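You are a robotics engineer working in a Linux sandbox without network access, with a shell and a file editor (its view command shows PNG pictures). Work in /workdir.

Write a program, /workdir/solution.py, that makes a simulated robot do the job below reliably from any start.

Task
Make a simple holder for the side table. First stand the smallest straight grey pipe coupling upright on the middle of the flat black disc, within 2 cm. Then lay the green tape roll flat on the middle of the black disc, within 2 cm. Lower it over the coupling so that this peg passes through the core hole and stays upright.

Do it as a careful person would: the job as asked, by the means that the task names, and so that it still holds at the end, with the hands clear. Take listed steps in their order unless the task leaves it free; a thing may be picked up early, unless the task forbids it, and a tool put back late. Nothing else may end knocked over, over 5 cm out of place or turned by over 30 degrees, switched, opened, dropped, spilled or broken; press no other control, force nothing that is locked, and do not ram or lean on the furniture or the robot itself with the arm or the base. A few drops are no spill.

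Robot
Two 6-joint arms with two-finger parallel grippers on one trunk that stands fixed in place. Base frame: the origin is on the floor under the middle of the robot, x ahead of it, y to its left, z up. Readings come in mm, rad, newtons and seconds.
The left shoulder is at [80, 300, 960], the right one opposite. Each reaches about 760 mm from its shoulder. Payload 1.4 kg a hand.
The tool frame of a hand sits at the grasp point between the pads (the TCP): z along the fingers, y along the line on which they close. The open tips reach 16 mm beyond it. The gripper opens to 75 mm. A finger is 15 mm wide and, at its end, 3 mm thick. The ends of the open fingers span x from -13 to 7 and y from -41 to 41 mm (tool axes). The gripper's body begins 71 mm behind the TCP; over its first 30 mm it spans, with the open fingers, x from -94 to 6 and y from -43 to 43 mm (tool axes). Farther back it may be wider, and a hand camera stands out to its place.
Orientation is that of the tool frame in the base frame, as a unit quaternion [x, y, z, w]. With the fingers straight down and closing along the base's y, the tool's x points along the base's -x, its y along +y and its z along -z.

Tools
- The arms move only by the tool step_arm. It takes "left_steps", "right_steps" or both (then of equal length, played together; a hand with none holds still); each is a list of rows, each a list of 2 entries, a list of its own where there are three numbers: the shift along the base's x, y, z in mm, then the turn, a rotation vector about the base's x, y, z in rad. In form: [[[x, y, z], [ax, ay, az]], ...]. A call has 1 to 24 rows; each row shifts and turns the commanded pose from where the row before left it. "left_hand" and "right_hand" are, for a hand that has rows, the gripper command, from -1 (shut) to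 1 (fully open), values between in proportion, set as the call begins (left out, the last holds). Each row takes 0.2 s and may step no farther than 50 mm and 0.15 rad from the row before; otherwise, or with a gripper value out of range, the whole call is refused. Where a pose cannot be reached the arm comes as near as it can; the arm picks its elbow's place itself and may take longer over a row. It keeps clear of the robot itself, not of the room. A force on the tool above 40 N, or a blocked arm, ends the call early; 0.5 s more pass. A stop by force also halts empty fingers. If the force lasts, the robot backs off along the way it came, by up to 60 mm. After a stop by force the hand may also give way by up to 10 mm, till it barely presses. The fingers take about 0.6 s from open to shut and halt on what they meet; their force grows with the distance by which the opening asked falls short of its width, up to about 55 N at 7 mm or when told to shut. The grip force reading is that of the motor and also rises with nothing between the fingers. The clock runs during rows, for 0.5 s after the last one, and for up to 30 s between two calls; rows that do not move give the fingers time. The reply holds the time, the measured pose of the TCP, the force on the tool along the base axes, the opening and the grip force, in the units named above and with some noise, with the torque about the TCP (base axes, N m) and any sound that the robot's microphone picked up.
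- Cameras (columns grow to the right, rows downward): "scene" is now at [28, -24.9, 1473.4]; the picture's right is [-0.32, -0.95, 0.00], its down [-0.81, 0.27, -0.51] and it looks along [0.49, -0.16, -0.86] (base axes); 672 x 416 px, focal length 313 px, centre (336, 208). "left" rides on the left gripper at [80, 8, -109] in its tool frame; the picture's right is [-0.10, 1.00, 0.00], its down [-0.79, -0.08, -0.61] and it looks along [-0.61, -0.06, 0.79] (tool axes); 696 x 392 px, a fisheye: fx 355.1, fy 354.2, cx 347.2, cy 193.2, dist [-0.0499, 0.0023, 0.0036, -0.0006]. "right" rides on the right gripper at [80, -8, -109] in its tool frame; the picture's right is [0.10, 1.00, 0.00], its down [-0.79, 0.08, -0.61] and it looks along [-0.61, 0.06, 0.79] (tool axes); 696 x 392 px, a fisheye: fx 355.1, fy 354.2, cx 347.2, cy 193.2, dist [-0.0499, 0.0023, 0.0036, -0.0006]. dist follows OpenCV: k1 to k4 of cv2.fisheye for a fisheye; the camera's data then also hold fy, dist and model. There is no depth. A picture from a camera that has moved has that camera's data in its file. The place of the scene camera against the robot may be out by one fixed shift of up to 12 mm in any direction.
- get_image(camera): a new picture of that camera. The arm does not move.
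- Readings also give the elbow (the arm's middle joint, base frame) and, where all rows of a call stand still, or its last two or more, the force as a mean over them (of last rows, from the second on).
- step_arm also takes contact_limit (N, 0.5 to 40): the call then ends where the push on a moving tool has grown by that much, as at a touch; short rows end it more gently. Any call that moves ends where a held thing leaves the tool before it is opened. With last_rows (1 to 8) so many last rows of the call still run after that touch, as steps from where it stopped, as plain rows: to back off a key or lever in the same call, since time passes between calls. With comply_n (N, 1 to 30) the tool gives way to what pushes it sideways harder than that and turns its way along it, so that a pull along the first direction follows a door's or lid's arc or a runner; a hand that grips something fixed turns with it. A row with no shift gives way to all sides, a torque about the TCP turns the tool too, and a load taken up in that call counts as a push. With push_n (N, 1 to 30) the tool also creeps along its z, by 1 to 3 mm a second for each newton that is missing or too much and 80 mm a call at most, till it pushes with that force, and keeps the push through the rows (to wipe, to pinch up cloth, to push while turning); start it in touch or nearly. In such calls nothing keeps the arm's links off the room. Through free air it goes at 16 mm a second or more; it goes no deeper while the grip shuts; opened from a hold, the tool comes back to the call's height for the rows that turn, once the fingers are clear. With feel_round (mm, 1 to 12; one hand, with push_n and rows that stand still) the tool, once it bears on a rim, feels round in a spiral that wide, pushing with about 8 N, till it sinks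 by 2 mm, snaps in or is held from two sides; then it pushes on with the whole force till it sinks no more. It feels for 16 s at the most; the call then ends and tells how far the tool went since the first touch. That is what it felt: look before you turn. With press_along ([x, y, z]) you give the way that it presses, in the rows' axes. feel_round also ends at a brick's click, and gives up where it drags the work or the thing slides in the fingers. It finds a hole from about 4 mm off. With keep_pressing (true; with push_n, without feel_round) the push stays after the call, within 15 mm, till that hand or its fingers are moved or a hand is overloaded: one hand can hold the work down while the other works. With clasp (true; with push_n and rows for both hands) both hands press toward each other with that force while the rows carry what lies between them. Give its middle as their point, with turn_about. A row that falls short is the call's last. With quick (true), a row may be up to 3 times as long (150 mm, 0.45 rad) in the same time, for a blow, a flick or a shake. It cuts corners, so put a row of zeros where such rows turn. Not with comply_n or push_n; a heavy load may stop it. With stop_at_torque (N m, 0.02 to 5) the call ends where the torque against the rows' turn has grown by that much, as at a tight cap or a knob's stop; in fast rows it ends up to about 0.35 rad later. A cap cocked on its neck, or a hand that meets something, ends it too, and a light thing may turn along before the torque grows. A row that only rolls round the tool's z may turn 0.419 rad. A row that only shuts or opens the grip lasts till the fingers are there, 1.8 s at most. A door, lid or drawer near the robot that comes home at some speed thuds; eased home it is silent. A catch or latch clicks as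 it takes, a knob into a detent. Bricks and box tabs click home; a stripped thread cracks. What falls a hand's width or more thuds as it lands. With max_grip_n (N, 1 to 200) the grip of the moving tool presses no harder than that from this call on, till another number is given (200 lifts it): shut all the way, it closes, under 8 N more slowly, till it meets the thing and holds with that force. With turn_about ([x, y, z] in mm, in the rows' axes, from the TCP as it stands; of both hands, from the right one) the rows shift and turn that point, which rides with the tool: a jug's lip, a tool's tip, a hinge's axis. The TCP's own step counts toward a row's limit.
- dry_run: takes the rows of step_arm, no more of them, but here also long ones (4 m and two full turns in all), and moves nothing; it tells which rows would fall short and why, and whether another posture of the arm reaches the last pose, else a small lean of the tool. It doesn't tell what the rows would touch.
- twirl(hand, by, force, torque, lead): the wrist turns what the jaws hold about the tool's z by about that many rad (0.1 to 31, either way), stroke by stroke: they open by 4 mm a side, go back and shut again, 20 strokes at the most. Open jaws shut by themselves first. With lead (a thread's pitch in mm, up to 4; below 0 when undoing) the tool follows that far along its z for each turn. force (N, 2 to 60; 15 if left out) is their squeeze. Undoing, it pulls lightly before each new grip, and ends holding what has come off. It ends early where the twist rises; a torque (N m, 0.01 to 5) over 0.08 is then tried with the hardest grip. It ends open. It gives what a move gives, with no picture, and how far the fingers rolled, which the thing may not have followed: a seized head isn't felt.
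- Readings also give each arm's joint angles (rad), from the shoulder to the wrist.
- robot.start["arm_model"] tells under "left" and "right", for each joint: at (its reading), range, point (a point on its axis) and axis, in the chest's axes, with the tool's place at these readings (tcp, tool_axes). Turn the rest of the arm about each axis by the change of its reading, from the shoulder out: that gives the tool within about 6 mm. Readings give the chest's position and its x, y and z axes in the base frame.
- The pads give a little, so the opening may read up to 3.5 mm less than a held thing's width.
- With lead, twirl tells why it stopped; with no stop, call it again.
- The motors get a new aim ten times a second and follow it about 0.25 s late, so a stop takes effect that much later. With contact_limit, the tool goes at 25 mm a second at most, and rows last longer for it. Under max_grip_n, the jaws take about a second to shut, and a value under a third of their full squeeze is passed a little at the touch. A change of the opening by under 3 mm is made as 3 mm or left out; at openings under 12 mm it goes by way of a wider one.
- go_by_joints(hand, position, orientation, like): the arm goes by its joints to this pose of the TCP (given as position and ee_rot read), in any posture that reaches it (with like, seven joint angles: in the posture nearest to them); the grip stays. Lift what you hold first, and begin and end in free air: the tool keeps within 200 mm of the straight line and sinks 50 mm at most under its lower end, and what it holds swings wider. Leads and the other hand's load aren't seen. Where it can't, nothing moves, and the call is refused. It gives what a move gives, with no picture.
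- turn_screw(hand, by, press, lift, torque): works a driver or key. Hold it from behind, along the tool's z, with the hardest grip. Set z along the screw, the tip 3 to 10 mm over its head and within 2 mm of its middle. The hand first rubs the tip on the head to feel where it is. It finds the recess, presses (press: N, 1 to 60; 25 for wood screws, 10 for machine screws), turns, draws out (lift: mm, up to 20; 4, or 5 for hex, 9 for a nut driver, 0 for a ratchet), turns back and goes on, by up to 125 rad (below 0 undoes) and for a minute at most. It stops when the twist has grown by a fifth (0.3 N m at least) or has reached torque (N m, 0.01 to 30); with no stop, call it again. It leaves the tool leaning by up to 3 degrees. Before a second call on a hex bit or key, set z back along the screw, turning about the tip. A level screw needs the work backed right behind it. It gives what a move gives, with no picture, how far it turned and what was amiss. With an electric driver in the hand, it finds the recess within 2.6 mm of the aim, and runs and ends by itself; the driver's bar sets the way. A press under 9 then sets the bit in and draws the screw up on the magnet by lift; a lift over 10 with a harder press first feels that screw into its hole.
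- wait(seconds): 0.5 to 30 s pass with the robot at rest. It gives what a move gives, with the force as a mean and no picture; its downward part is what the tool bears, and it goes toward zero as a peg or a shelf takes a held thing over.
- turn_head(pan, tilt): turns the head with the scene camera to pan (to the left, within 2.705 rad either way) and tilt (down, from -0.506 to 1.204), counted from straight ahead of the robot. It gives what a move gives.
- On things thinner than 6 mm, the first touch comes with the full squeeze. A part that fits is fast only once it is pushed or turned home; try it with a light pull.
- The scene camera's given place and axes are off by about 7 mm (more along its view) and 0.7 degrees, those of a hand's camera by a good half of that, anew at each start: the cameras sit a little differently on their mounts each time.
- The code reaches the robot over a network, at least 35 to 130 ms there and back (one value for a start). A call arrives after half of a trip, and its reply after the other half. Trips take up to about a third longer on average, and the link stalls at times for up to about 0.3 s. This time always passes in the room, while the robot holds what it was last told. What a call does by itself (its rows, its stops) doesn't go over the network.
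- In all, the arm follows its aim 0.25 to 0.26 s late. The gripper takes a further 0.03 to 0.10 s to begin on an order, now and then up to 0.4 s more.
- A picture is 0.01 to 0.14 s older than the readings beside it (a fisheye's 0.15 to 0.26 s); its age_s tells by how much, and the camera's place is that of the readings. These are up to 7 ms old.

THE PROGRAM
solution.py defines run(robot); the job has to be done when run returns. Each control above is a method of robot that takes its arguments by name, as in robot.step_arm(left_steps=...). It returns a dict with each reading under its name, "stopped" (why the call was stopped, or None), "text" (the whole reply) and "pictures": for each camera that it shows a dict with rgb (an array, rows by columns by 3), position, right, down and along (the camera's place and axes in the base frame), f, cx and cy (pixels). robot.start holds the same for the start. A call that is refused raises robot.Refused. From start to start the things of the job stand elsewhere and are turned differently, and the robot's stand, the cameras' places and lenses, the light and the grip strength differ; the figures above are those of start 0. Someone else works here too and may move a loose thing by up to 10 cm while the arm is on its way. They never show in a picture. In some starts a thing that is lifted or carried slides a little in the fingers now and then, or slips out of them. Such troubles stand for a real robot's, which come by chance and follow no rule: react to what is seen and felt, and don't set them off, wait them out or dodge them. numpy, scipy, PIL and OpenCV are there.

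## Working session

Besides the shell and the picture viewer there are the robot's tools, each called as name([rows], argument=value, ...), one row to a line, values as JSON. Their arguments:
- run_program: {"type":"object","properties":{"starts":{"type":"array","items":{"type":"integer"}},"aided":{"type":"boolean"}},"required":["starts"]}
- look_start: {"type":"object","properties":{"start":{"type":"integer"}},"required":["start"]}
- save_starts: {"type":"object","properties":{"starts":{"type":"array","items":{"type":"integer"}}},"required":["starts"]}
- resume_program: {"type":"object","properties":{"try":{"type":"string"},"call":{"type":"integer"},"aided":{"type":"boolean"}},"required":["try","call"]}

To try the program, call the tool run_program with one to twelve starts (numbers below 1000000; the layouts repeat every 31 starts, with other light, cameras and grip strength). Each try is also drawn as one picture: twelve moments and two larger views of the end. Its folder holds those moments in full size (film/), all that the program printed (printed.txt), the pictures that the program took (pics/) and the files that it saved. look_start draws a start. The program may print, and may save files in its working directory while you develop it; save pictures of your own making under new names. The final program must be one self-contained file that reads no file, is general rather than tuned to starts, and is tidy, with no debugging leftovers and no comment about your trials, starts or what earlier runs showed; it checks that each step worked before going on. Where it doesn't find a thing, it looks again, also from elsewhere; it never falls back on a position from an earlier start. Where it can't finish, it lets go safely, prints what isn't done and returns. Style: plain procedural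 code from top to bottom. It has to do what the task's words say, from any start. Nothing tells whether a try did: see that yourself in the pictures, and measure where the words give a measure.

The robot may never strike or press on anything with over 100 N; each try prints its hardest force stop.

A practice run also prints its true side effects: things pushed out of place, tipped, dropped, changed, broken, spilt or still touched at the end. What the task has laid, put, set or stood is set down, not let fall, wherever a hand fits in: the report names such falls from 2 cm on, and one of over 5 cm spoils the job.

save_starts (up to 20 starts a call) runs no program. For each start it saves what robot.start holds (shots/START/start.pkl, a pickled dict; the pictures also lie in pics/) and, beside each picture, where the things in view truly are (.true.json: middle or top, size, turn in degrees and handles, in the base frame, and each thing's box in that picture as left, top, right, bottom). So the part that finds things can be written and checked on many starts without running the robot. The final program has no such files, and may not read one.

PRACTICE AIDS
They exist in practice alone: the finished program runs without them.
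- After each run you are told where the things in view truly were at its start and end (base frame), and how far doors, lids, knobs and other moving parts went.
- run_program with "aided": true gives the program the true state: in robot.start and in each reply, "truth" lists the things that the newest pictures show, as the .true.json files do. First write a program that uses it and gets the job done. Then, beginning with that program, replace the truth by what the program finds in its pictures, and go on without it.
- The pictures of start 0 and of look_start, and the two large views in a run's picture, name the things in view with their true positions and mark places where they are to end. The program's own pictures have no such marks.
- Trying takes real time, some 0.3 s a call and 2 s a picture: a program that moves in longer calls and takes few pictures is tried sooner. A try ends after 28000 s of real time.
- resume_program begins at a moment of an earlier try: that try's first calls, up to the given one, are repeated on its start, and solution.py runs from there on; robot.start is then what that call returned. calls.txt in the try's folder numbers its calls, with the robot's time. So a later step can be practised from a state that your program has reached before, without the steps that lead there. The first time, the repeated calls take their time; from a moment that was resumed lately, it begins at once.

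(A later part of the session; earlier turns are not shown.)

```bash
cd /workdir/runs; for s in 2 4 9 13 26 29; do echo == $s; grep -E 'Setback|PLAN|While|reach|sound' 006_start$s/printed.txt | cut -c1-200| head -14; done; sed -n '/pick_up/,/Setback/p' 006_start13/printed.txt | head -60 | cut -c1-220
```

```text
== 2
PLAN ('left', 'peg', 'cost 0.3', 'tilt 46', array([645.8,  54.6, 873.1]), None, 'swing', np.float64(-0.0), np.float64(0.0))
PLAN ('left', 'roll', 'cost 0.3', 'tilt 46', array([636.3,  58.9, 874.1]), None, 'swing', np.float64(0.0), np.float64(0.0))
PLAN None
== 4
PLAN ('left', 'peg', 'cost 0.6', 'tilt 50', array([674.3, 142. , 862.2]), None, 'swing', np.float64(0.0), np.float64(0.0))
Setback: the peg isn't where it was.
PLAN ('left', 'peg', 'cost 0.6', 'tilt 50', array([673.9, 142.8, 862.7]), None, 'swing', np.float64(0.0), np.float64(0.0))
PLAN ('left', 'roll', 'cost 0.9', 'tilt 52', array([674.4, 141.1, 862.5]), None, 'swing', np.float64(0.0), np.float64(0.0))
Setback: the roll isn't where it was.
PLAN ('left', 'roll', 'cost 0.9', 'tilt 52', array([673.6, 141.1, 862.6]), None, 'swing', np.float64(0.0), np.float64(0.0))
PLAN None
== 9
PLAN ('right', 'peg', 'cost 3.1', 'tilt 60', array([707.4, -26.1, 870. ]), None, 'swing', np.float64(0.0), np.float64(0.0))
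PLAN ('right', 'roll', 'cost 6.1', 'tilt 58', array([710.9, -28.1, 870. ]), None, 'swing', np.float64(0.0), np.float64(0.0))
PLAN None
== 13
PLAN ('left', 'peg', 'cost 2.2', 'tilt 60', array([722.2,  99.4, 870. ]), None, 'swing', np.float64(0.0), np.float64(0.0))
Setback: the peg isn't seen in the fingers.
PLAN ('left', 'peg', 'cost 2.2', 'tilt 60', array([721.8,  98.7, 871. ]), None, 'swing', np.float64(0.0), np.float64(0.0))
PLAN ('right', 'roll', 'cost 3.3', 'tilt 38', array([ 531.9, -150. ,  859.6]), True, 'swing', np.float64(0.0), np.float64(0.0))
PLAN ('left', 'roll', 'cost 3.4', 'tilt 58', array([719.5,  98.4, 870.5]), None, 'swing', np.float64(-0.0), np.float64(0.0))
Setback: the roll isn't where it was.
PLAN ('left', 'roll', 'cost 3.4', 'tilt 58', array([719.7,  98.8, 870.3]), None, 'swing', np.float64(0.0), np.float64(0.0))
Setback: the roll isn't where it was.
PLAN ('left', 'roll', 'cost 3.4', 'tilt 58', array([719.9,  98.8, 870.6]), None, 'swing', np.float64(0.0), np.float64(0.0))
Setback: the roll isn't where it was.
PLAN ('left', 'roll', 'cost 3.3', 'tilt 58', array([719.3,  99.3, 870.5]), None, 'swing', np.float64(0.0), np.float64(-0.0))
Setback: the left hand was stopped: stopped in row 6 (left hand): the held thing left the tool; the commanded pose is now the measured one.
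While putting back: the roll isn't in the fingers.
PLAN ('left', 'roll', 'cost 3.6', 'tilt 58', array([719.2,  98.7, 870.7]), None, 'swing', np.float64(10.0), np.float64(0.0))
== 26
PLAN ('left', 'peg', 'cost 0.4', 'tilt 48', array([645.9,  49.2, 869.6]), None, 'swing', np.float64(0.0), np.float64(-0.0))
PLAN ('right', 'roll', 'cost 4.7', 'tilt 56', array([643.2,  51.4, 867.6]), None, 'swing', np.float64(-10.0), np.float64(0.0))
Setback: the disc isn't where it was.
While putting back: the right hand was stopped: stopped in row 3 (right hand): the arm was blocked; the commanded pose is now the measured one.
PLAN ('left', 'peg', 'cost 1.9', 'tilt 58', array([647.7,  52.3, 869.9]), None, 'swing', np.float64(0.0), np.float64(-0.0))
Setback: no hand can take the roll to the disc.
Setback: no hand can take the roll to the disc.
Setback: no hand can take the roll to the disc.
Setback: no hand can take the roll to the disc.
Setback: no hand can take the roll to the disc.
Setback: no hand can take the roll to the disc.
Setback: no hand can take the roll to the disc.
Setback: no hand can take the roll to the disc.
Setback: no hand can take the roll to the disc.
== 29
PLAN ('left', 'peg', 'cost 6.6', 'tilt 44', array([535.2, -50. , 858.3]), True, 'swing', np.float64(0.0), np.float64(0.0))
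PLAN ('right', 'peg', 'cost 6.4', 'tilt 62', array([ 746.7, -107. ,  864.9]), None, 'swing', np.float64(0.0), np.float64(0.0))
Setback: the peg isn't seen in the fingers.
PLAN ('right', 'peg', 'cost 6.3', 'tilt 62', array([ 747.7, -108.9,  863.9]), None, 'swing', np.float64(0.0), np.float64(0.0))
Setback: the peg isn't seen in the fingers.
PLAN ('right', 'peg', 'cost 6.4', 'tilt 62', array([ 746.9, -107.1,  864. ]), None, 'swing', np.float64(0.0), np.float64(0.0))
Setback: the peg isn't seen in the fingers.
While putting back: the peg isn't seen in the fingers.
PLAN ('right', 'peg', 'cost 6.5', 'tilt 62', array([ 746.8, -107.5,  864. ]), None, 'swing', np.float64(0.0), np.float64(0.0))
Setback: the peg isn't where it was.
PLAN ('right', 'peg', 'cost 6.7', 'tilt 62', array([ 747.2, -108.7,  864.5]), None, 'swing', np.float64(0.0), np.float64(0.0))
Setback: the peg isn't seen in the fingers.
While putting back: the peg isn't seen in the fingers.
PLAN ('right', 'roll', 'cost 12.6', 'tilt 58', array([ 744.2, -109.9,  864.7]), None, 'swing', np.float64(-0.0), np.float64(-0.0))
pick_up call 15
    16 t30 l cmd [-65.   29.1  -0.1] [-11.9 -34.2   0.5] at [455.1, 180.5, 993.8] F [3.2, -2.4, 1.2] g 75.0 0.0 
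    17 t32 l cmd [0. 0. 0.] [0. 0. 0.] at [454.5, 181.0, 993.2] F [2.5, -0.9, 1.1] g 51.9 0.1 
    18 t34 l cmd [ -4.9   2.5 -45.1] [-0.5 -1.3  0.5] at [450.1, 183.1, 954.3] F [-0.5, -0.8, 3.2] g 51.9 0.0 
  pic 4 peg OK foot [529.6 153.8 869.3] moved [-2.7 -5.   5.3] lean [-0.6  0.7] share 0.82 59 err [-1.1 -1.   8.9] tilt 0
    21 t36 l cmd [ 49.5 -20.2 -23. ] [0. 0. 0.] at [496.5, 165.0, 925.5] F [-5.6, 2.2, 0.6] g 51.9 0.0 
    22 t37 l cmd [ 3.1 -2.3  5.9] [0. 0. 0.] at [501.5, 162.3, 933.4] F [-3.2, 2.3, -1.1] g 51.9 0.2 
  pic 5 peg OK foot [527.1 150.8 870.8] moved [-2.6 -3.   1.6] lean [-0.5  1.2] share 0.94 68 err [-3.5 -4.  10.4] tilt 0
    25 t40 l cmd [ 19.4  -9.6 -16.7] [0. 0. 0.] at [517.6, 153.3, 915.6] F [-3.1, 1.6, 0.3] g 51.9 0.0 
    26 t41 l cmd [ 3.4 -0.7  1.3] [0. 0. 0.] at [522.3, 151.7, 918.6] F [-2.5, 1.5, -0.4] g 51.9 0.1 
  pic 6 peg OK foot [527.6 150.1 870.8] moved [ 0.5 -0.7 -0. ] lean [-0.7  0.9] share 0.94 68 err [-3.1 -4.7 10.4] tilt 0
    29 t43 l cmd [ -0.8   0.3 -13.8] [0. 0. 0.] at [525.4, 150.8, 910.3] F [1.8, 0.3, 1.9] g 51.9 0.0 
    30 t44 l cmd [-4.   1.1 -5.5] [0. 0. 0.] at [521.0, 152.2, 903.6] F [-0.2, -0.9, 2.7] g 51.9 0.1 
  pic 7 peg OK foot [527.6 150.3 870.3] moved [ 0.   0.3 -0.5] lean [-0.9  0.9] share 0.99 71 err [-3.1 -4.4  9.9] tilt 0
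    33 t48 l cmd [0. 0. 0.] [0. 0. 0.] at [520.9, 152.4, 902.9] F [-0.1, 0.2, 1.5] g 28.2 36.7 
stand_peg call 33
carry call 33
    34 t49 l cmd [ 0.   0.  25.7] [0. 0. 0.] at [516.9, 153.6, 913.7] F [-1.1, 0.6, -2.7] g 28.2 36.9 
    35 t50 l cmd [ 3.5 -1.7 14.8] [ 0.3 -2.4 -0.1] at [521.4, 151.7, 930.0] F [0.2, 1.1, -1.7] g 28.2 36.4 
  pic 8 peg NO foot [525.2 150.8 891.8] moved [-3.4  0.7 -5.8] lean [0.1 3.7] share 0.50 36 err [-4.5 -3.3  5.4] tilt 1
Setback: the peg isn't seen in the fingers.
pick_up call 64
    65 t85 l cmd [-67.2  36.7  -3.4] [-10.6 -32.8   1.3] at [452.3, 179.0, 994.7] F [4.4, -2.5, 1.3] g 75.0 0.2 
    66 t87 l cmd [0. 0. 0.] [0. 0. 0.] at [452.3, 179.0, 994.8] F [2.2, -1.1, -0.9] g 51.0 0.0 
    67 t88 l cmd [ -5.8   3.5 -45.6] [0. 0. 0.] at [446.9, 182.6, 955.8] F [0.1, -1.3, 1.8] g 51.0 0.1 
  pic 11 peg OK foot [526.7 153.5 870.5] moved [-2.2 -3.9  5.5] lean [-0.5  0.5] share 0.85 61 err [-1.1 -0.3 10.1] tilt 0
    70 t91 l cmd [ 49.9 -20.1 -23.1] [0. 0. 0.] at [493.0, 166.0, 927.6] F [-3.3, 1.2, 1.2] g 51.0 0.0 
    71 t92 l cmd [ 3.9 -3.4  5.1] [0. 0. 0.] at [499.2, 161.8, 934.4] F [-3.6, 2.3, -0.5] g 51.0 0.1 
  pic 12 peg OK foot [524.7 150.4 870.9] moved [-2.  -3.2  0.4] lean [-0.6  0.9] share 0.89 64 err [-3.  -3.4 10.5] tilt 0
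    74 t95 l cmd [ 19.4  -9.6 -17.5] [0. 0. 0.] at [515.9, 152.6, 914.7] F [-3.9, 1.3, 0.9] g 51.0 0.0 
    75 t96 l cmd [ 2.8 -0.4  2.4] [0. 0. 0.] at [520.5, 151.1, 918.6] F [-4.1, 2.2, 0.1] g 51.0 0.1 
  pic 13 peg OK foot [524.9 149.8 870.6] moved [ 0.3 -0.6 -0.3] lean [-0.8  0.6] share 0.94 68 err [-2.8 -3.9 10.2] tilt 0
    78 t98 l cmd [ -1.6   0.5 -13.9] [0. 0. 0.] at [522.6, 150.0, 910.1] F [-0.1, -0.5, 1.7] g 51.0 0.1 
    79 t99 l cmd [-3.7  1.6 -5.4] [0. 0. 0.] at [518.9, 151.3, 903.3] F [-0.1, -0.1, 2.2] g 51.0 0.1 
  pic 14 peg OK foot [525.1 149.8 870.2] moved [ 0.1  0.1 -0.4] lean [-0.8  0.6] share 0.97 70 err [-2.7 -3.9  9.8] tilt 0
    82 t103 l cmd [0. 0. 0.] [0. 0. 0.] at [518.6, 151.4, 903.0] F [-0.9, 1.4, 3.0] g 28.2 36.3 
stand_peg call 82
carry call 82
    83 t104 l cmd [ 0.   0.  26.8] [0. 0. 0.] at [513.8, 153.1, 916.2] F [0.0, 0.2, -2.9] g 28.2 36.2 
    84 t105 l cmd [ 4.4 -2.2 13.6] [ 0.3 -2.4  0. ] at [518.0, 151.5, 928.3] F [2.9, -0.6, -2.8] g 28.2 37.1 
  pic 15 peg OK foot [524.2 149.9 895.5] moved [-0.3 -0.1  0. ] lean [0.3 0.6] share 0.82 59 err [-2.6 -4.2 11.1] tilt 1
  load in tool [25.2 -0.2 21.9] [-87.2   1.2 -48.8] slack 222 tilt 60.1
    87 t108 l cmd [ 65.3 -15.4   1.5] [0. 0. 0.] at [584.8, 133.4, 942.7] F [-5.7, 0.6, 0.2] g 27.9 36.3 
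    88 t109 l cmd [ -2.4   3.  -13.1] [0. 0. 0.] at [585.2, 135.6, 934.1] F [0.1, -0.2, 2.2] g 27.9 36.1 
    89 t110 l cmd [ 62.4 -14.7  -4.5] [0. 0. 0.] at [645.1, 121.5, 928.1] F [-5.8, 0.9, 0.4] g 27.9 36.4 
  pic 16 peg OK foot [650.9 120.4 895.1] moved [-1.7  0.8 -0.6] lean [-0.6 -2.2] share 0.78 56 err [-4.9 -0.4 10.7] tilt 3
  load in tool [26.6  0.  20.5] [-86.5   1.6 -50.1] slack 107 tilt 62.2
  pic 16 disc OK foot [730.   95.3 872.6] moved [-2.8 -0.   7.6] lean [-1.  -0.4] share 0.73 80 err [-2.   1.3 13.7] tilt 0
    92 t113 l cmd [ 61.3 -18.8   4.7] [-0.4  1.8  0.1] at [707.3, 102.5, 934.3] F [-8.6, 1.6, -1.0] g 27.9 36.0 
  pic 17 peg OK foot [713.9 101.3 901.6] moved [ 2.1 -0.8  0.5] lean [ 0.6 -0.4] share 0.81 58 err [-2.2 -0.9 12.2] tilt 1
  load in tool [25.1 -0.1 22.2] [-86.4   1.5 -50.4] slack 37 tilt 60.0
  pic 17 disc OK foot [730.1  93.7 872.1] moved [ 0.4 -2.5  0.4] lean [-0.2  0.2] share 0.68 75 err [-1.9 -0.3 13.2] tilt 0
    95 t115 l cmd [ 5.2 -4.1  0. ] [0. 0. 0.] at [712.4, 99.8, 933.4] F [-12.1, 3.0, -1.8] g 27.9 35.8 
lower call 95
    96 t116 l cmd [ 0.2 -0.9 -3. ] [0. 0. 0.] at [712.8, 99.5, 930.9] F [-6.3, 1.5, -1.3] g 27.9 36.4 
    97 t117 l cmd [-0.  -0.8 -3. ] [0. 0. 0.] at [712.9, 98.6, 930.3] F [-2.9, 0.7, 1.0] g 27.9 36.1 
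    98 t118 l cmd [-0.1 -0.1 -3. ] [0. 0. 0.] at [713.4, 98.4, 929.6] F [2.1, -0.7, 2.6] g 27.9 36.0 
    99 t118 l cmd [-0.5  0.  -3. ] [0. 0. 0.] at [712.2, 98.6, 924.1] F [-0.7, 0.7, 1.9] g 27.9 36.6 
    100 t119 l cmd [ 0.4 -0.1 -3. ] [0. 0. 0.] at [712.1, 98.4, 919.4] F [-1.3, 1.4, 1.3] g 27.9 36.4 
    101 t120 l cmd [ 0.6  0.  -3. ] [0. 0. 0.] at [713.7, 98.1, 919.6] F [0.0, 0.2, 1.9] g 27.9 35.9 
```

```bash
cd /workdir/runs; awk "/PLAN.*roll/{f=1} f" 006_start26/printed.txt | head -75 | cut -c1-220
```

```text
PLAN ('right', 'roll', 'cost 4.7', 'tilt 56', array([643.2,  51.4, 867.6]), None, 'swing', np.float64(-10.0), np.float64(0.0))
park call 72
    73 t99 l cmd [-248.9  276.6   -9.3] [-2.4 16.4 48. ] at [262.0, 398.8, 995.4] F [3.0, -1.4, 0.5] g 75.0 0.1 
pick_up call 73
    74 t104 r cmd [370.  303.6   2.7] [ -7.2 -46.4  32.7] at [628.7, -98.2, 997.1] F [-7.0, -2.3, -1.8] g 75.0 0.2 
    75 t106 r cmd [0. 0. 0.] [0. 0. 0.] at [628.8, -98.1, 997.2] F [-6.2, -2.4, -2.0] g 75.0 0.1 
    76 t107 r cmd [ -2.5   0.5 -62.6] [0. 0. 0.] at [628.3, -95.9, 940.7] F [-2.2, -1.5, 1.1] g 75.0 0.1 
  pic 14 roll OK foot [716.2 -65.5 865.1] moved [ 5.1 19.7  3.6] lean [ 0.8 -0.1] share 0.96 81 err [1.2 3.3 5.6] tilt 0
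    79 t110 r cmd [ 57.4  25.8 -24.5] [0. 0. 0.] at [686.5, -69.8, 913.9] F [-14.3, -6.5, 0.1] g 75.0 0.0 
  pic 15 roll OK foot [714.3 -63.3 865.5] moved [-1.9  2.2  0.4] lean [1. 0.] share 0.97 66 err [-0.7  5.5  6. ] tilt 0
    82 t113 r cmd [ 22.    5.5 -13.3] [0. 0. 0.] at [708.0, -62.8, 900.9] F [-9.5, -2.2, -0.5] g 75.0 0.1 
  pic 16 roll OK foot [713.7 -64.9 864.6] moved [-0.6 -1.6 -1. ] lean [-0.   3.9] share 0.57 39 err [-0.7  4.1  5. ] tilt 0
    85 t115 r cmd [ -0.1  -3.1 -13.4] [0. 0. 0.] at [707.4, -64.9, 886.6] F [7.7, 3.4, 0.9] g 75.0 0.1 
  pic 17 roll OK foot [716.5 -66.1 865.6] moved [ 2.8 -1.2  1.1] lean [1.  1.9] share 0.87 59 err [1.8 2.7 6.1] tilt 0
    88 t117 r cmd [ 3.4 -2.1  2.3] [0. 0. 0.] at [710.3, -67.9, 889.8] F [-9.7, -2.8, 0.2] g 75.0 0.1 
  pic 18 roll OK foot [716.4 -66.  866.1] moved [-0.1  0.1  0.4] lean [1.1 1.1] share 0.85 58 err [1.5 2.8 6.6] tilt 0
    91 t121 r cmd [0. 0. 0.] [0. 0. 0.] at [710.8, -67.8, 890.0] F [1.7, 0.6, 1.6] g 60.6 37.4 
thread_roll call 91
carry call 91
    92 t122 r cmd [-20.   -6.5  27.4] [-1.1 -1.1 -0. ] at [689.3, -76.1, 893.8] F [9.0, 3.0, -0.5] g 60.6 37.3 
    93 t124 r cmd [ 1.5  1.8 23.6] [ 0.6 -2.6 -0.3] at [691.7, -75.0, 920.3] F [16.0, 5.7, -0.2] g 60.6 37.8 
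  pic 19 roll OK foot [696.7 -74.2 896.4] moved [-1.1  0.3  0.7] lean [ 0.3 -1.2] share 0.91 62 err [-0.5  4.8  7.9] tilt 2
  load in tool [16.7  0.4 16.8] [-83.2  -1.9 -55.5] slack 31 tilt 57.5
    96 t127 r cmd [-64.6  38.8  -2.8] [-0.4  1.2 11.4] at [625.9, -37.2, 918.0] F [4.3, 2.1, 0.6] g 60.6 37.2 
    97 t128 r cmd [-63.8  39.7  -1.2] [-0.2 -0.  11.5] at [563.6, 0.6, 918.4] F [5.0, 3.9, -0.8] g 60.6 37.6 
  pic 20 roll OK foot [566.8   2.6 895.2] moved [-0.7 -0.5  0.1] lean [0.3 0.1] share 0.81 55 err [-3.1  5.6  7.7] tilt 1
  load in tool [17.1  0.4 16.1] [-83.2  -2.  -55.4] slack 110 tilt 56.4
  pic 20 disc OK foot [650.5  71.4 868.4] moved [ 3.  19.1  6.9] lean [1.  0.3] share 0.81 67 err [-1.4  3.4  9.5] tilt 0
    100 t131 r cmd [23.8 33.7 37.6] [0. 0. 0.] at [586.3, 34.2, 967.6] F [-5.4, -4.6, -0.8] g 60.6 37.4 
    101 t132 r cmd [  1.1  -0.2 -11.6] [ 0.1  1.6 -0.7] at [587.3, 34.7, 958.3] F [-3.1, -1.7, -0.8] g 60.6 37.6 
  pic 21 roll OK foot [590.7  36.6 934.9] moved [-0.  0. -0.] lean [-0.4 -0.1] share 0.76 52 err [-3.3  4.6  7.4] tilt 0
  load in tool [17.1  0.4 16.1] [-83.3  -1.6 -55.3] slack 62 tilt 56.3
  pic 21 disc OK foot [649.7  71.1 867.2] moved [-1.1  0.6 -0.5] lean [0.1 0.1] share 0.74 70 err [-2.3  3.1  8.3] tilt 0
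    104 t135 r cmd [54.5 32.9 -2.6] [ 1.1 -0.7  0.2] at [641.4, 68.2, 953.8] F [-8.3, -4.8, -2.3] g 60.6 37.8 
lower call 104
  pic 23 roll OK foot [647.5  72.1 936.5] moved [0.3 0.2 0.2] lean [ 1.  -2.1] share 0.74 50 err [-2.8  4.9  8. ] tilt 2
  load in tool [16.8  0.4 16.3] [-82.6  -1.6 -56.4] slack 6 tilt 58.0
  pic 23 disc NO foot [649.1  72.6 868.2] moved [-0.7  1.7  0.9] lean [-0.  -0.1] share 0.55 33 err [-2.9  4.6  9.3] tilt 0
  pic 23 disc NO foot [649.2  72.7 868.1] moved [-0.6  1.8  0.9] lean [-0.  -0.1] share 0.55 33 err [-2.8  4.7  9.2] tilt 0
Setback: the disc isn't where it was.
recover call 108
park call 108
recover call 108
    109 t140 r cmd [-0.2 -0.2  9.9] [ 0.5 -0.5  0. ] at [642.8, 69.2, 957.6] F [1.8, 0.7, 0.3] g 60.6 37.7 
    110 t141 r cmd [ 0.3  0.2 11.7] [ 0.7 -1.   0. ] at [641.4, 68.2, 957.0] F [10.4, 6.0, 1.3] g 60.6 37.4 
    111 t142 r cmd [ 1.7  1.2 12.3] [ 0.6 -1.2 -0.2] at [643.8, 71.0, 976.6] F [6.8, 4.6, 0.8] g 60.6 38.2 
    112 t143 r cmd [-1.  -1.9 -7.4] [0. 0. 0.] at [641.2, 69.3, 961.7] F [8.6, 4.4, 0.2] g 60.6 37.0 
    113 t144 r cmd [2.  0.  7.6] [0. 0. 0.] at [644.8, 70.5, 993.8] F [-10.1, -5.8, -2.2] g 60.6 37.7 
carry call 113
    114 t145 r cmd [  1.7   1.1 -71.5] [-2.8  4.4 -0. ] at [649.5, 72.6, 935.3] F [1.3, 1.1, 3.7] g 60.6 37.5 
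    115 t146 r cmd [ -3.  -1. -13.] [-0.9  1.4 -0.1] at [654.7, 75.9, 935.2] F [6.9, 3.5, 4.4] g 60.6 37.7 
    116 t148 r cmd [ -8.2  -4.3 -12.9] [-1.5  2.7  0. ] at [653.8, 75.6, 934.8] F [5.3, 4.1, 4.1] g 60.6 37.2 
    117 t149 r cmd [ -7.3  -4.  -12.5] [-1.5  2.3 -0.2] at [652.6, 75.9, 934.1] F [6.3, 3.5, 5.3] g 60.6 37.7 
    118 t150 r cmd [ -6.1  -4.3 -11.8] [-1.3  2.2 -0. ] at [648.4, 73.6, 933.2] F [-9.3, -5.6, 3.7] g 60.6 37.5 
  pic 25 roll OK foot [650.4  74.9 909.6] moved [-0.8 -0.1  0.1] lean [-1.6  3.7] share 0.91 62 err [-3.   5.2  5.1] tilt 4
  load in tool [17.1  0.8 15.6] [-87.3  -2.4 -48.8] slack 4 tilt 56.8
    123 t154 r cmd [ 31.1 -70.2 -10.7] [  1.3  -3.8 -11.1] at [674.1, 25.8, 933.2] F [6.7, 4.8, 6.8] g 60.5 37.6 
    124 t156 r cmd [  4.4 -23.3 -11.4] [-4.2  0.3 -3.2] at [686.4, 6.4, 939.4] F [-1.8, -0.4, -0.3] g 60.5 37.7 stopped in row 3 (right hand): the arm was blocked; the commanded pose is now the measured one
While putting back: the right hand was stopped: stopped in row 3 (right hand): the arm was blocked; the commanded pose is now the measured one.
let_go call 124
    125 t158 r cmd [0. 0. 0.] [0. 0. 0.] at [685.2, 6.1, 937.1] F [2.8, 1.4, 0.3] g 74.5 0.0 
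    126 t159 r cmd [ 0.  0. 12.] [0. 0. 0.] at [683.5, 4.9, 940.5] F [-4.7, -2.6, -0.6] g 74.5 0.0 
    127 t160 r cmd [-33.1 -11.3  40. ] [0. 0. 0.] at [652.1, -10.5, 974.2] F [-1.3, -1.5, -0.5] g 74.5 0.0 
park call 127
    128 t162 r cmd [ 0.  0. 28.] [0. 0. 0.] at [652.9, -9.9, 1000.4] F [-1.2, -1.2, -2.8] g 74.5 0.0 
    129 t167 r cmd [-392.9 -390.1    1.8] [  4.   53.1 -41.8] at [258.4, -399.2, 1012.0] F [-1.9, 0.9, -3.7] g 74.5 0.0 
park call 129
park call 129
scene {'disc': array([648.4,  64.9, 850. ]), 'edge': np.float64(474.0), 'roll': array([768.1,  15.5, 850. ]), 'peg': array([681.5,   4.3, 850. ]), 'clutter': 156}
    132 t172 l cmd [ 247.1 -278.3    3.7] [  0.5 -15.9 -47.6] at [509.4, 122.0, 1002.1] F [-9.5, 3.8, -4.2] g 75.0 0.1 
    133 t174 l cmd [0. 0. 0.] [0. 0. 0.] at [509.3, 121.7, 1002.4] F [-1.8, 1.1, -0.2] g 75.0 0.0 
  pic 27 disc OK foot [647.7  51.8 864.2] moved [ -0.8 -13.1   0.1] lean [-0.2  0. ] share 0.92 116 err [ -4.3 -16.2   5.3] tilt 0
  pic 27 roll NO foot [713.2  29.3 869.9] moved [ 65.5 -23.   -0. ] lean [-0.  0.] share 0.08 7 err [-59.8   9.3  10.4] tilt 180
  pic 27 peg OK foot [671.6 -13.2 870. ] moved [ 23.9 -65.5   0. ] lean [-0.  0.] share 0.85 75 err [ -7.4 -19.2   2.6] tilt 2
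inspected left lean [ 0.4  1.9 -1.2] top 863.9 mount [  81.6    7.  -112.3] 86
```

```bash
cd /workdir/dev; cat build.sh; wc -l p*.py devlog.py; cat p1_vision.py p2_scene.py
```

```text
#!/bin/sh
cd /workdir/dev
cat p1_vision.py p2_scene.py p3_arms.py p4_plan.py p5_task.py > /workdir/solution.py
[ "$1" = final ] || cat devlog.py >> /workdir/solution.py
python3 -c "exec(open('/workdir/solution.py').read())"; wc -l /workdir/solution.py
  292 p1_vision.py
   94 p2_scene.py
  167 p3_arms.py
  124 p4_plan.py
  325 p5_task.py
   67 devlog.py
 1069 total
"""Stand the small pipe coupling (the peg) on the black disc, then lower the green roll over it.

The head camera gives a rough map of the table. All close work goes by the hand cameras: the
known outlines of the things are fitted to the pictures, which also tells how the hand really
leans and how a thing sits in the fingers. Lengths are in mm, angles in rad.
"""
import cv2
import numpy as np
from scipy.ndimage import gaussian_filter1d, map_coordinates
from scipy.spatial.transform import Rotation

UP = np.array([0.0, 0.0, 1.0])
DEG = np.pi / 180

# The things.
RADIUS = {"peg": 13.6, "roll": 30.8, "disc": 78.8}
HEIGHT = {"peg": 39.2, "roll": 19.0, "disc": 8.2}
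PEG_BORE, ROLL_CORE = 9.5, 20.4
DISC_BLACK, DISC_FACE = 74.6, 6.0
TABLE_GUESS = 860.0
TABLE_TINT = np.array([1.07, 1.0, 0.915])

# The hands, in the tool frame. A finger's corners count y from its inner face outward.
FINGER = np.array([[-48.5, 2.3, -31.0], [-18.4, 0.2, 1.2], [-5.3, 0.2, 16.2], [4.8, 0.3, 16.6],
                   [6.2, 2.5, 15.8], [6.2, 7.3, -11.8], [5.9, 24.2, -51.4], [6.0, 24.8, -62.0]])

# Picture layers: each is high on the thing whose outline is sought in it.
LIGHT, DARK, GREEN, NOT_GREEN, BLUE = range(5)
LEAST_EDGE = np.array([3.5, 3.5, 1.5, 1.5, 1.3])
PEG_LIGHT = 1.6


class Setback(Exception):
    """A step did not work out, so the table has to be looked over afresh."""


# ---------------------------------------------------------------- geometry

def unit(vector):
    return vector / (np.linalg.norm(vector, axis=-1, keepdims=True) + 1e-12)


def rotation(vector):
    return Rotation.from_rotvec(vector).as_matrix()


def turn_onto(a, b):
    """The shortest rotation vector that takes direction a to direction b."""
    return unit(np.cross(a, b)) * np.arctan2(np.linalg.norm(np.cross(a, b)), a @ b)


def flat(heading):
    return np.array([np.cos(heading), np.sin(heading), 0.0])


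def apart(a, b):
    """Horizontal distance."""
    return np.hypot(a[0] - b[0], a[1] - b[1])


def grid(*spans):
    """All points of a grid given as (from, to, step) for each axis."""
    ticks = [np.arange(low, high + 1e-6, step) for low, high, step in spans]
    return np.stack(np.meshgrid(*ticks, indexing="ij"), -1).reshape(-1, len(spans))


def new_thing(kind, foot, axis=UP):
    """A thing is placed by the middle of its underside and the direction of its axis."""
    return {"kind": kind, "foot": np.array(foot, float), "axes": rotation(turn_onto(UP, axis))}


def middle(thing):
    return thing["foot"] + thing["axes"][:, 2] * HEIGHT[thing["kind"]] / 2


def moved(thing, turn=np.eye(3), pivot=np.zeros(3), shift=np.zeros(3)):
    return dict(thing, foot=pivot + turn @ (thing["foot"] - pivot) + shift, axes=turn @ thing["axes"])


# ---------------------------------------------------------------- cameras

def camera_axes(picture):
    axes = np.array([picture["right"], picture["down"], picture["along"]], float).T
    return Rotation.from_matrix(axes).as_matrix()


def project(view, points):
    """Pixels at which points appear."""
    lens = view["lens"]
    x, y, z = np.moveaxis((points - view["place"]) @ view["axes"], -1, 0)
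    if "dist" in lens:
        off = np.hypot(x, y) + 1e-9
        angle = np.arctan2(off, z)
        scale = angle * np.polyval([*lens["dist"][::-1], 1], np.minimum(angle, 1.5) ** 2) / off
    else:
        scale = 1 / np.maximum(z, 1e-3)
    return np.stack([lens["f"] * scale * x + lens["cx"],
                     lens.get("fy", lens["f"]) * scale * y + lens["cy"]], -1)


def new_view(picture, place, axes):
    hidden = np.ones(picture["rgb"].shape[:2], np.uint8)
    hidden[4:-4, 4:-4] = 0
    return {"lens": picture, "place": np.array(place, float), "axes": axes, "hidden": hidden}


def colours_at(view, points):
    pixels = project(view, points)
    return np.stack([map_coordinates(plane, [pixels[..., 1], pixels[..., 0]], np.float32, order=1)
                     for plane in np.moveaxis(view["lens"]["rgb"], -1, 0)], -1)


def add_layers(view, cast):
    """Takes the colour cast out of the picture and splits it into the layers."""
    red, green, blue = np.moveaxis(view["lens"]["rgb"] * np.float32(cast.mean() / cast), -1, 0)
    light, greenness = (red + green + blue) / 3, green - (red + blue) / 2
    view["layers"] = np.stack([light, -light, greenness, -greenness, blue - red])


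def hide(view, points):
    """Marks what lies behind a convex body as out of sight."""
    hull = cv2.convexHull(np.clip(project(view, points), -3000, 3000).astype(np.int32))
    cv2.fillConvexPoly(view["hidden"], hull, 1)
    cv2.polylines(view["hidden"], [hull], True, 1, 5)


def pixel_index(view, pixels):
    rows, columns = view["hidden"].shape
    return (np.clip(pixels[..., 1] + 0.5, 0, rows - 1).astype(int),
            np.clip(pixels[..., 0] + 0.5, 0, columns - 1).astype(int))


# ---------------------------------------------------------------- outlines

def arc(radius, height, angles, layer):
    """Points of a circle with their tangents, outward directions and layer."""
    out = np.stack([np.cos(angles), np.sin(angles), 0 * angles], 1)
    return radius * out + height * UP, np.cross(UP, out), out, np.full(len(angles), layer)


def line(start, end, count, out, layer):
    points = start + np.outer((np.arange(count) + 0.5) / count * 0.86 + 0.07, end - start)
    return points, np.tile(unit(end - start), (count, 1)), np.tile(out, (count, 1)), np.full(count, layer)


def hull(thing):
    circle = arc(RADIUS[thing["kind"]], 0, np.arange(24) * 15 * DEG, 0)[0]
    return thing["foot"] + np.vstack([circle, circle + HEIGHT[thing["kind"]] * UP]) @ thing["axes"].T


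def finger_corners(side, opening):
    return (FINGER + [0, opening / 2, 0]) * [1, side, 1]


def finger_outline(opening):
    parts = []
    for side in (1, -1):
        corners = finger_corners(side, opening)
        outs = [[0, -side, 0]] * 3 + [[1, 0, 1]] + [[0, side, 0]] * 3
        parts += [line(a, b, count, out, DARK)
                  for a, b, count, out in zip(corners, corners[1:], (8, 8, 4, 2, 10, 10, 3), outs)]
    return parts


def round_outline(kind, eye, sunk):
    """The edges of the disc, peg or roll that show from the eye, in the thing's own frame.

    Of a peg that is sunk in the roll, only the top shows, against the roll.
    """
    radius, height = RADIUS[kind], HEIGHT[kind]
    facing = np.arctan2(eye[1], eye[0])
    half = np.arccos(min(0.99, radius / (np.hypot(eye[0], eye[1]) + 1e-9)))
    spread = np.linspace(-0.9, 0.9, {"peg": 16, "roll": 24, "disc": 36}[kind])
    near, far = facing + half * spread, facing + np.pi + (np.pi - half) * spread
    if kind == "disc":
        return [arc(radius, height, far, LIGHT), arc(radius, 0, near[::2], LIGHT),
                arc(DISC_BLACK, height, near, DARK), arc(DISC_BLACK, DISC_FACE, far, DARK)]
    circle = np.linspace(0, 2 * np.pi, 16, endpoint=False)
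    if sunk:
        return [arc(PEG_BORE, height, circle, DARK)] + [
            line(radius * out + (sunk + 1) * UP, radius * out + (sunk + 9) * UP, 8, out, BLUE)
            for out in (flat(facing - half), flat(facing + half))]
    layer = BLUE if kind == "peg" else GREEN
    parts = []
    for level, out in ((0, -UP), (height, UP)):
        points, tangents, _, layers = arc(radius, level, far if (eye - level * UP) @ out > 0 else near, layer)
        parts.append((points, tangents, np.tile(out, (len(points), 1)), layers))
    for out in (flat(facing - half), flat(facing + half)):
        for low, high in ((0, 0.42), (0.58, 1)) if kind == "peg" else ((0, 1),):
            parts.append(line(radius * out + low * height * UP, radius * out + high * height * UP, 10, out, layer))
    if eye[2] - height > 0.2 * np.linalg.norm(eye):
        parts.append(arc(PEG_BORE, height, circle, DARK) if kind == "peg" else arc(ROLL_CORE, height, circle, NOT_GREEN))
    return parts


def outline(view, thing):
    """A thing's outline: points, their outward normals in the picture, and layers."""
    foot, axes = thing["foot"], thing["axes"]
    if thing["kind"] == "fingers":
        parts = finger_outline(thing["opening"])
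    else:
        parts = round_outline(thing["kind"], (view["place"] - foot) @ axes, thing.get("sunk"))
    points, tangents, outs, layers = (np.concatenate(column) for column in zip(*parts))
    points = foot + points @ axes.T
    pixels = project(view, points)
    normals = unit(project(view, points + 0.01 * tangents @ axes.T) - pixels)[:, ::-1] * [1, -1]
    outward = project(view, points + 0.01 * outs @ axes.T) - pixels
    return points, normals * np.sign((normals * outward).sum(1, keepdims=True)), layers


def edge_strength(layers, fall, light_fall):
    """Edges in units of the least that counts. The peg may be lighter or darker than what is behind it."""
    strength = fall / LEAST_EDGE[layers]
    return np.where(layers == BLUE, np.hypot(np.maximum(strength, 0), light_fall / PEG_LIGHT), strength)


def best_shift(view, thing, shifts, blur=2.0):
    """Of the given shifts of a thing, the one at which its outline lies best on edges."""
    points, normals, layers = (column[::2] for column in outline(view, thing))
    smooth = np.stack([cv2.GaussianBlur(layer, (0, 0), blur) for layer in view["layers"]])
    down, across = np.gradient(smooth * blur, axis=(1, 2))
    scores = []
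    for some in np.array_split(shifts, len(shifts) // 3000 + 1):
        rows, columns = pixel_index(view, project(view, points + some[:, None]))
        fall = -across[layers, rows, columns] * normals[:, 0] - down[layers, rows, columns] * normals[:, 1]
        scores.append((np.tanh(fall / (4 * LEAST_EDGE[layers])) * (1 - view["hidden"][rows, columns])).mean(1))
    return shifts[np.concatenate(scores).argmax()]


def find_edges(view, thing, reach):
    """Looks for edges within reach of the outline.

    Gives the points where one was found, how their pixels go along the normal as they move,
    how far off the edges are, and how many points were in sight.
    """
    points, normals, layers = outline(view, thing)
    pixels = project(view, points)
    in_sight = view["hidden"][pixel_index(view, pixels)] == 0
    steps = np.arange(-reach - 3, reach + 3.01, 0.25)
    beside = normals[:, ::-1] * [1, -1]
    spots = (pixels[:, None, None] + steps[None, :, None, None] * normals[:, None, None]
             + np.array([-1, 0, 1])[None, None, :, None] * beside[:, None, None])
    falls = []
    for layer in (layers[:, None, None], LIGHT):
        index = [np.broadcast_to(layer, spots.shape[:3]), spots[..., 1], spots[..., 0]]
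        profile = map_coordinates(view["layers"], index, order=1, mode="nearest").mean(2)
        falls.append(-4 * gaussian_filter1d(profile, 3.0, axis=1, order=1)[:, 11:-11])
    fall = edge_strength(layers[:, None], *falls)
    peak = np.clip(fall.argmax(1), 1, fall.shape[1] - 2)
    before, top, after = (fall[np.arange(len(peak)), peak + k] for k in (-1, 0, 1))
    offsets = steps[11 + peak] + 0.125 * (before - after) / np.minimum(before - 2 * top + after, -1e-6)
    found = in_sight & (top > 1) & (top >= before) & (top >= after)
    slopes = np.stack([((project(view, points + 0.01 * axis) - pixels) * normals).sum(1) * 100
                       for axis in np.eye(3)], 1)
    return points[found], slopes[found], offsets[found], in_sight.sum()


def fit(view, things, pivot, tilt, height, sideways=30.0, yaw=0.5, reaches=(8, 6, 4, 3, 2, 2)):
    """Fits things that tilt about the pivot and rise together, but slide and turn singly.

    tilt, height, sideways and yaw say how far off the given places may be. Each thing comes
    back with "hits", its outline points that lie on an edge, and "share", their share.
    """
    prior = 1 / np.array([tilt, tilt, height] + [sideways, sideways, yaw] * len(things)) ** 2
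    total = np.zeros(len(prior))
    for reach in reaches:
        blocks, offsets = [], []
        for i, thing in enumerate(things):
            points, slopes, off, _ = find_edges(view, thing, reach)
            block = np.zeros((len(points), len(prior)))
            block[:, :2] = np.cross(points - pivot, slopes)[:, :2]
            block[:, 2] = slopes[:, 2]
            block[:, 3 + 3 * i:5 + 3 * i] = slopes[:, :2]
            block[:, 5 + 3 * i] = np.cross(points - thing["foot"], slopes)[:, 2]
            blocks.append(block)
            offsets.append(off)
        slopes, offsets = np.concatenate(blocks), np.concatenate(offsets)
        step = np.zeros(len(prior))
        for scale in (reach, reach / 2, reach / 4, reach / 5):
            weighted = slopes.T / (1 + ((offsets - slopes @ step) / scale) ** 2)
            step = np.linalg.solve(weighted @ slopes + np.diag(prior), weighted @ offsets - prior * total)
        total += step
        things = [moved(moved(thing, rotation(own[2] * UP), thing["foot"]),
                        rotation([step[0], step[1], 0]), pivot, np.array([own[0], own[1], step[2]]))
                  for thing, own in zip(things, step[3:].reshape(-1, 3))]
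    for thing in things:
        _, _, off, in_sight = find_edges(view, thing, 2)
        thing["hits"] = int((abs(off) < 0.9).sum())
        thing["share"] = thing["hits"] / max(in_sight, 1)
    return things


# ---------------------------------------------------------------- the head camera

MAP_X, MAP_Y, MAP_STEP = (350, 950), (-700, 700), 4.0
HEAD_POSES = ((0.0, 0.95), (0.3, 0.85), (-0.3, 0.85))


def map_points(height):
    points = grid((*MAP_X, MAP_STEP), (*MAP_Y, MAP_STEP), (height, height, 1))
    return points.reshape(-1, int((MAP_Y[1] - MAP_Y[0]) / MAP_STEP) + 1, 3)


def tint(colours):
    """Blueness and greenness, whatever the brightness."""
    red, green, blue = np.moveaxis(np.log(cv2.GaussianBlur(colours, (0, 0), 0.8) + 4), -1, 0)
    return np.stack([blue - red, green - (red + blue) / 2], -1)


def blobs(mask):
    count, labels = cv2.connectedComponents(mask.astype(np.uint8))
    return [labels == i for i in range(1, count)]


def grown(mask, distance):
    return cv2.distanceTransform((~mask).astype(np.uint8), cv2.DIST_L2, 5) * MAP_STEP <= distance


def without_specks(mask, cells):
    return cv2.morphologyEx(mask.astype(np.uint8), cv2.MORPH_OPEN, np.ones((cells, cells))) > 0


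def read_scene(picture):
    """Maps the table from a picture of the head camera; gives None if the disc isn't in it.

    The map holds the disc, the peg and roll where they were found, the table's front "edge",
    and as "clutter" the outlines of all else, in rows of x, y, radius and height.
    """
    view = new_view(picture, picture["position"], camera_axes(picture))
    wood = np.median(colours_at(view, grid((560, 800, 10), (-400, 300, 10), (TABLE_GUESS, TABLE_GUESS, 1))), 0)
    add_layers(view, wood / TABLE_TINT)
    disc = new_thing("disc", [650, 0, TABLE_GUESS])
    disc["foot"] += best_shift(view, disc, grid((-200, 220, 4), (-480, 480, 4), (0, 0, 1)), blur=1.0)
    disc, = fit(view, [disc], disc["foot"], tilt=0.1 * DEG, height=8, reaches=(3, 3, 2, 2, 2))
    if disc["share"] < 0.4 or disc["hits"] < 40:
        return None
    top = disc["foot"][2]
    table = {"disc": new_thing("disc", disc["foot"])}

    points = map_points(top)
    wood_tint = tint(np.float32([[wood]]))[0, 0]
    bare = without_specks((abs(tint(colours_at(view, points)) - wood_tint) < [0.09, 0.06]).all(-1), 5)
    table["edge"] = points[np.argmax(bare.mean(1) > 0.3), 0, 0] + 20
    on_table = points[..., 0] > table["edge"]
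    on_disc = np.linalg.norm(points - disc["foot"], axis=-1) < RADIUS["disc"] + 12

    # The roll is a green patch and the peg a bluish one, each with free table around it.
    for kind, level, area in (("roll", 5.0, 2700), ("peg", 16.0, 900)):
        blueness, greenness = np.moveaxis(tint(colours_at(view, map_points(top + level))) - wood_tint, -1, 0)
        mask = greenness > 0.25 if kind == "roll" else (blueness > np.where(on_disc, 0.31, 0.24)) & (greenness < 0.1)
        best = 0.3
        for blob in blobs(mask & on_table):
            size = blob.sum() * MAP_STEP ** 2 / area
            if 0.2 < size < 3:
                around = grown(blob, 36) & ~grown(blob, 16) & on_table
                score = (bare | on_disc)[around].mean() * min(size, 1 / size) ** 0.5
                if score > best:
                    best, table[kind] = score, new_thing(kind, points[blob].mean(0))

    for kind in table.keys() & RADIUS.keys():
        hide(view, hull(table[kind]))
    known = grown(view["hidden"][pixel_index(view, project(view, points))] > 0, 10)
    table["clutter"] = np.zeros((0, 4))
    for blob in blobs(without_specks(~bare & on_table & ~known, 4)):
        rim = points[blob & grown(~blob, MAP_STEP)][::3]
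        height = 120 if blob.sum() * MAP_STEP ** 2 > 100 ** 2 else 25
        table["clutter"] = np.vstack([table["clutter"], rim * [1, 1, 0] @ np.eye(3, 4) + [0, 0, 2, height]])
    return table


def survey(robot, first):
    """Maps the table, turning the head on to its other poses while something is missing."""
    best = None
    for turn in range(first, first + len(HEAD_POSES)):
        pan, tilt = HEAD_POSES[turn % len(HEAD_POSES)]
        robot.turn_head(pan=pan, tilt=tilt)
        table = read_scene(robot.get_image(camera="scene")["pictures"]["scene"])
        if table and (best is None or len(table) > len(best)):
            best = table
        if best and "roll" in best and ("peg" in best or apart(best["roll"]["foot"], best["disc"]["foot"]) < 40):
            break
    if best is None:
        raise Setback("the black disc isn't in sight")
    return best
```

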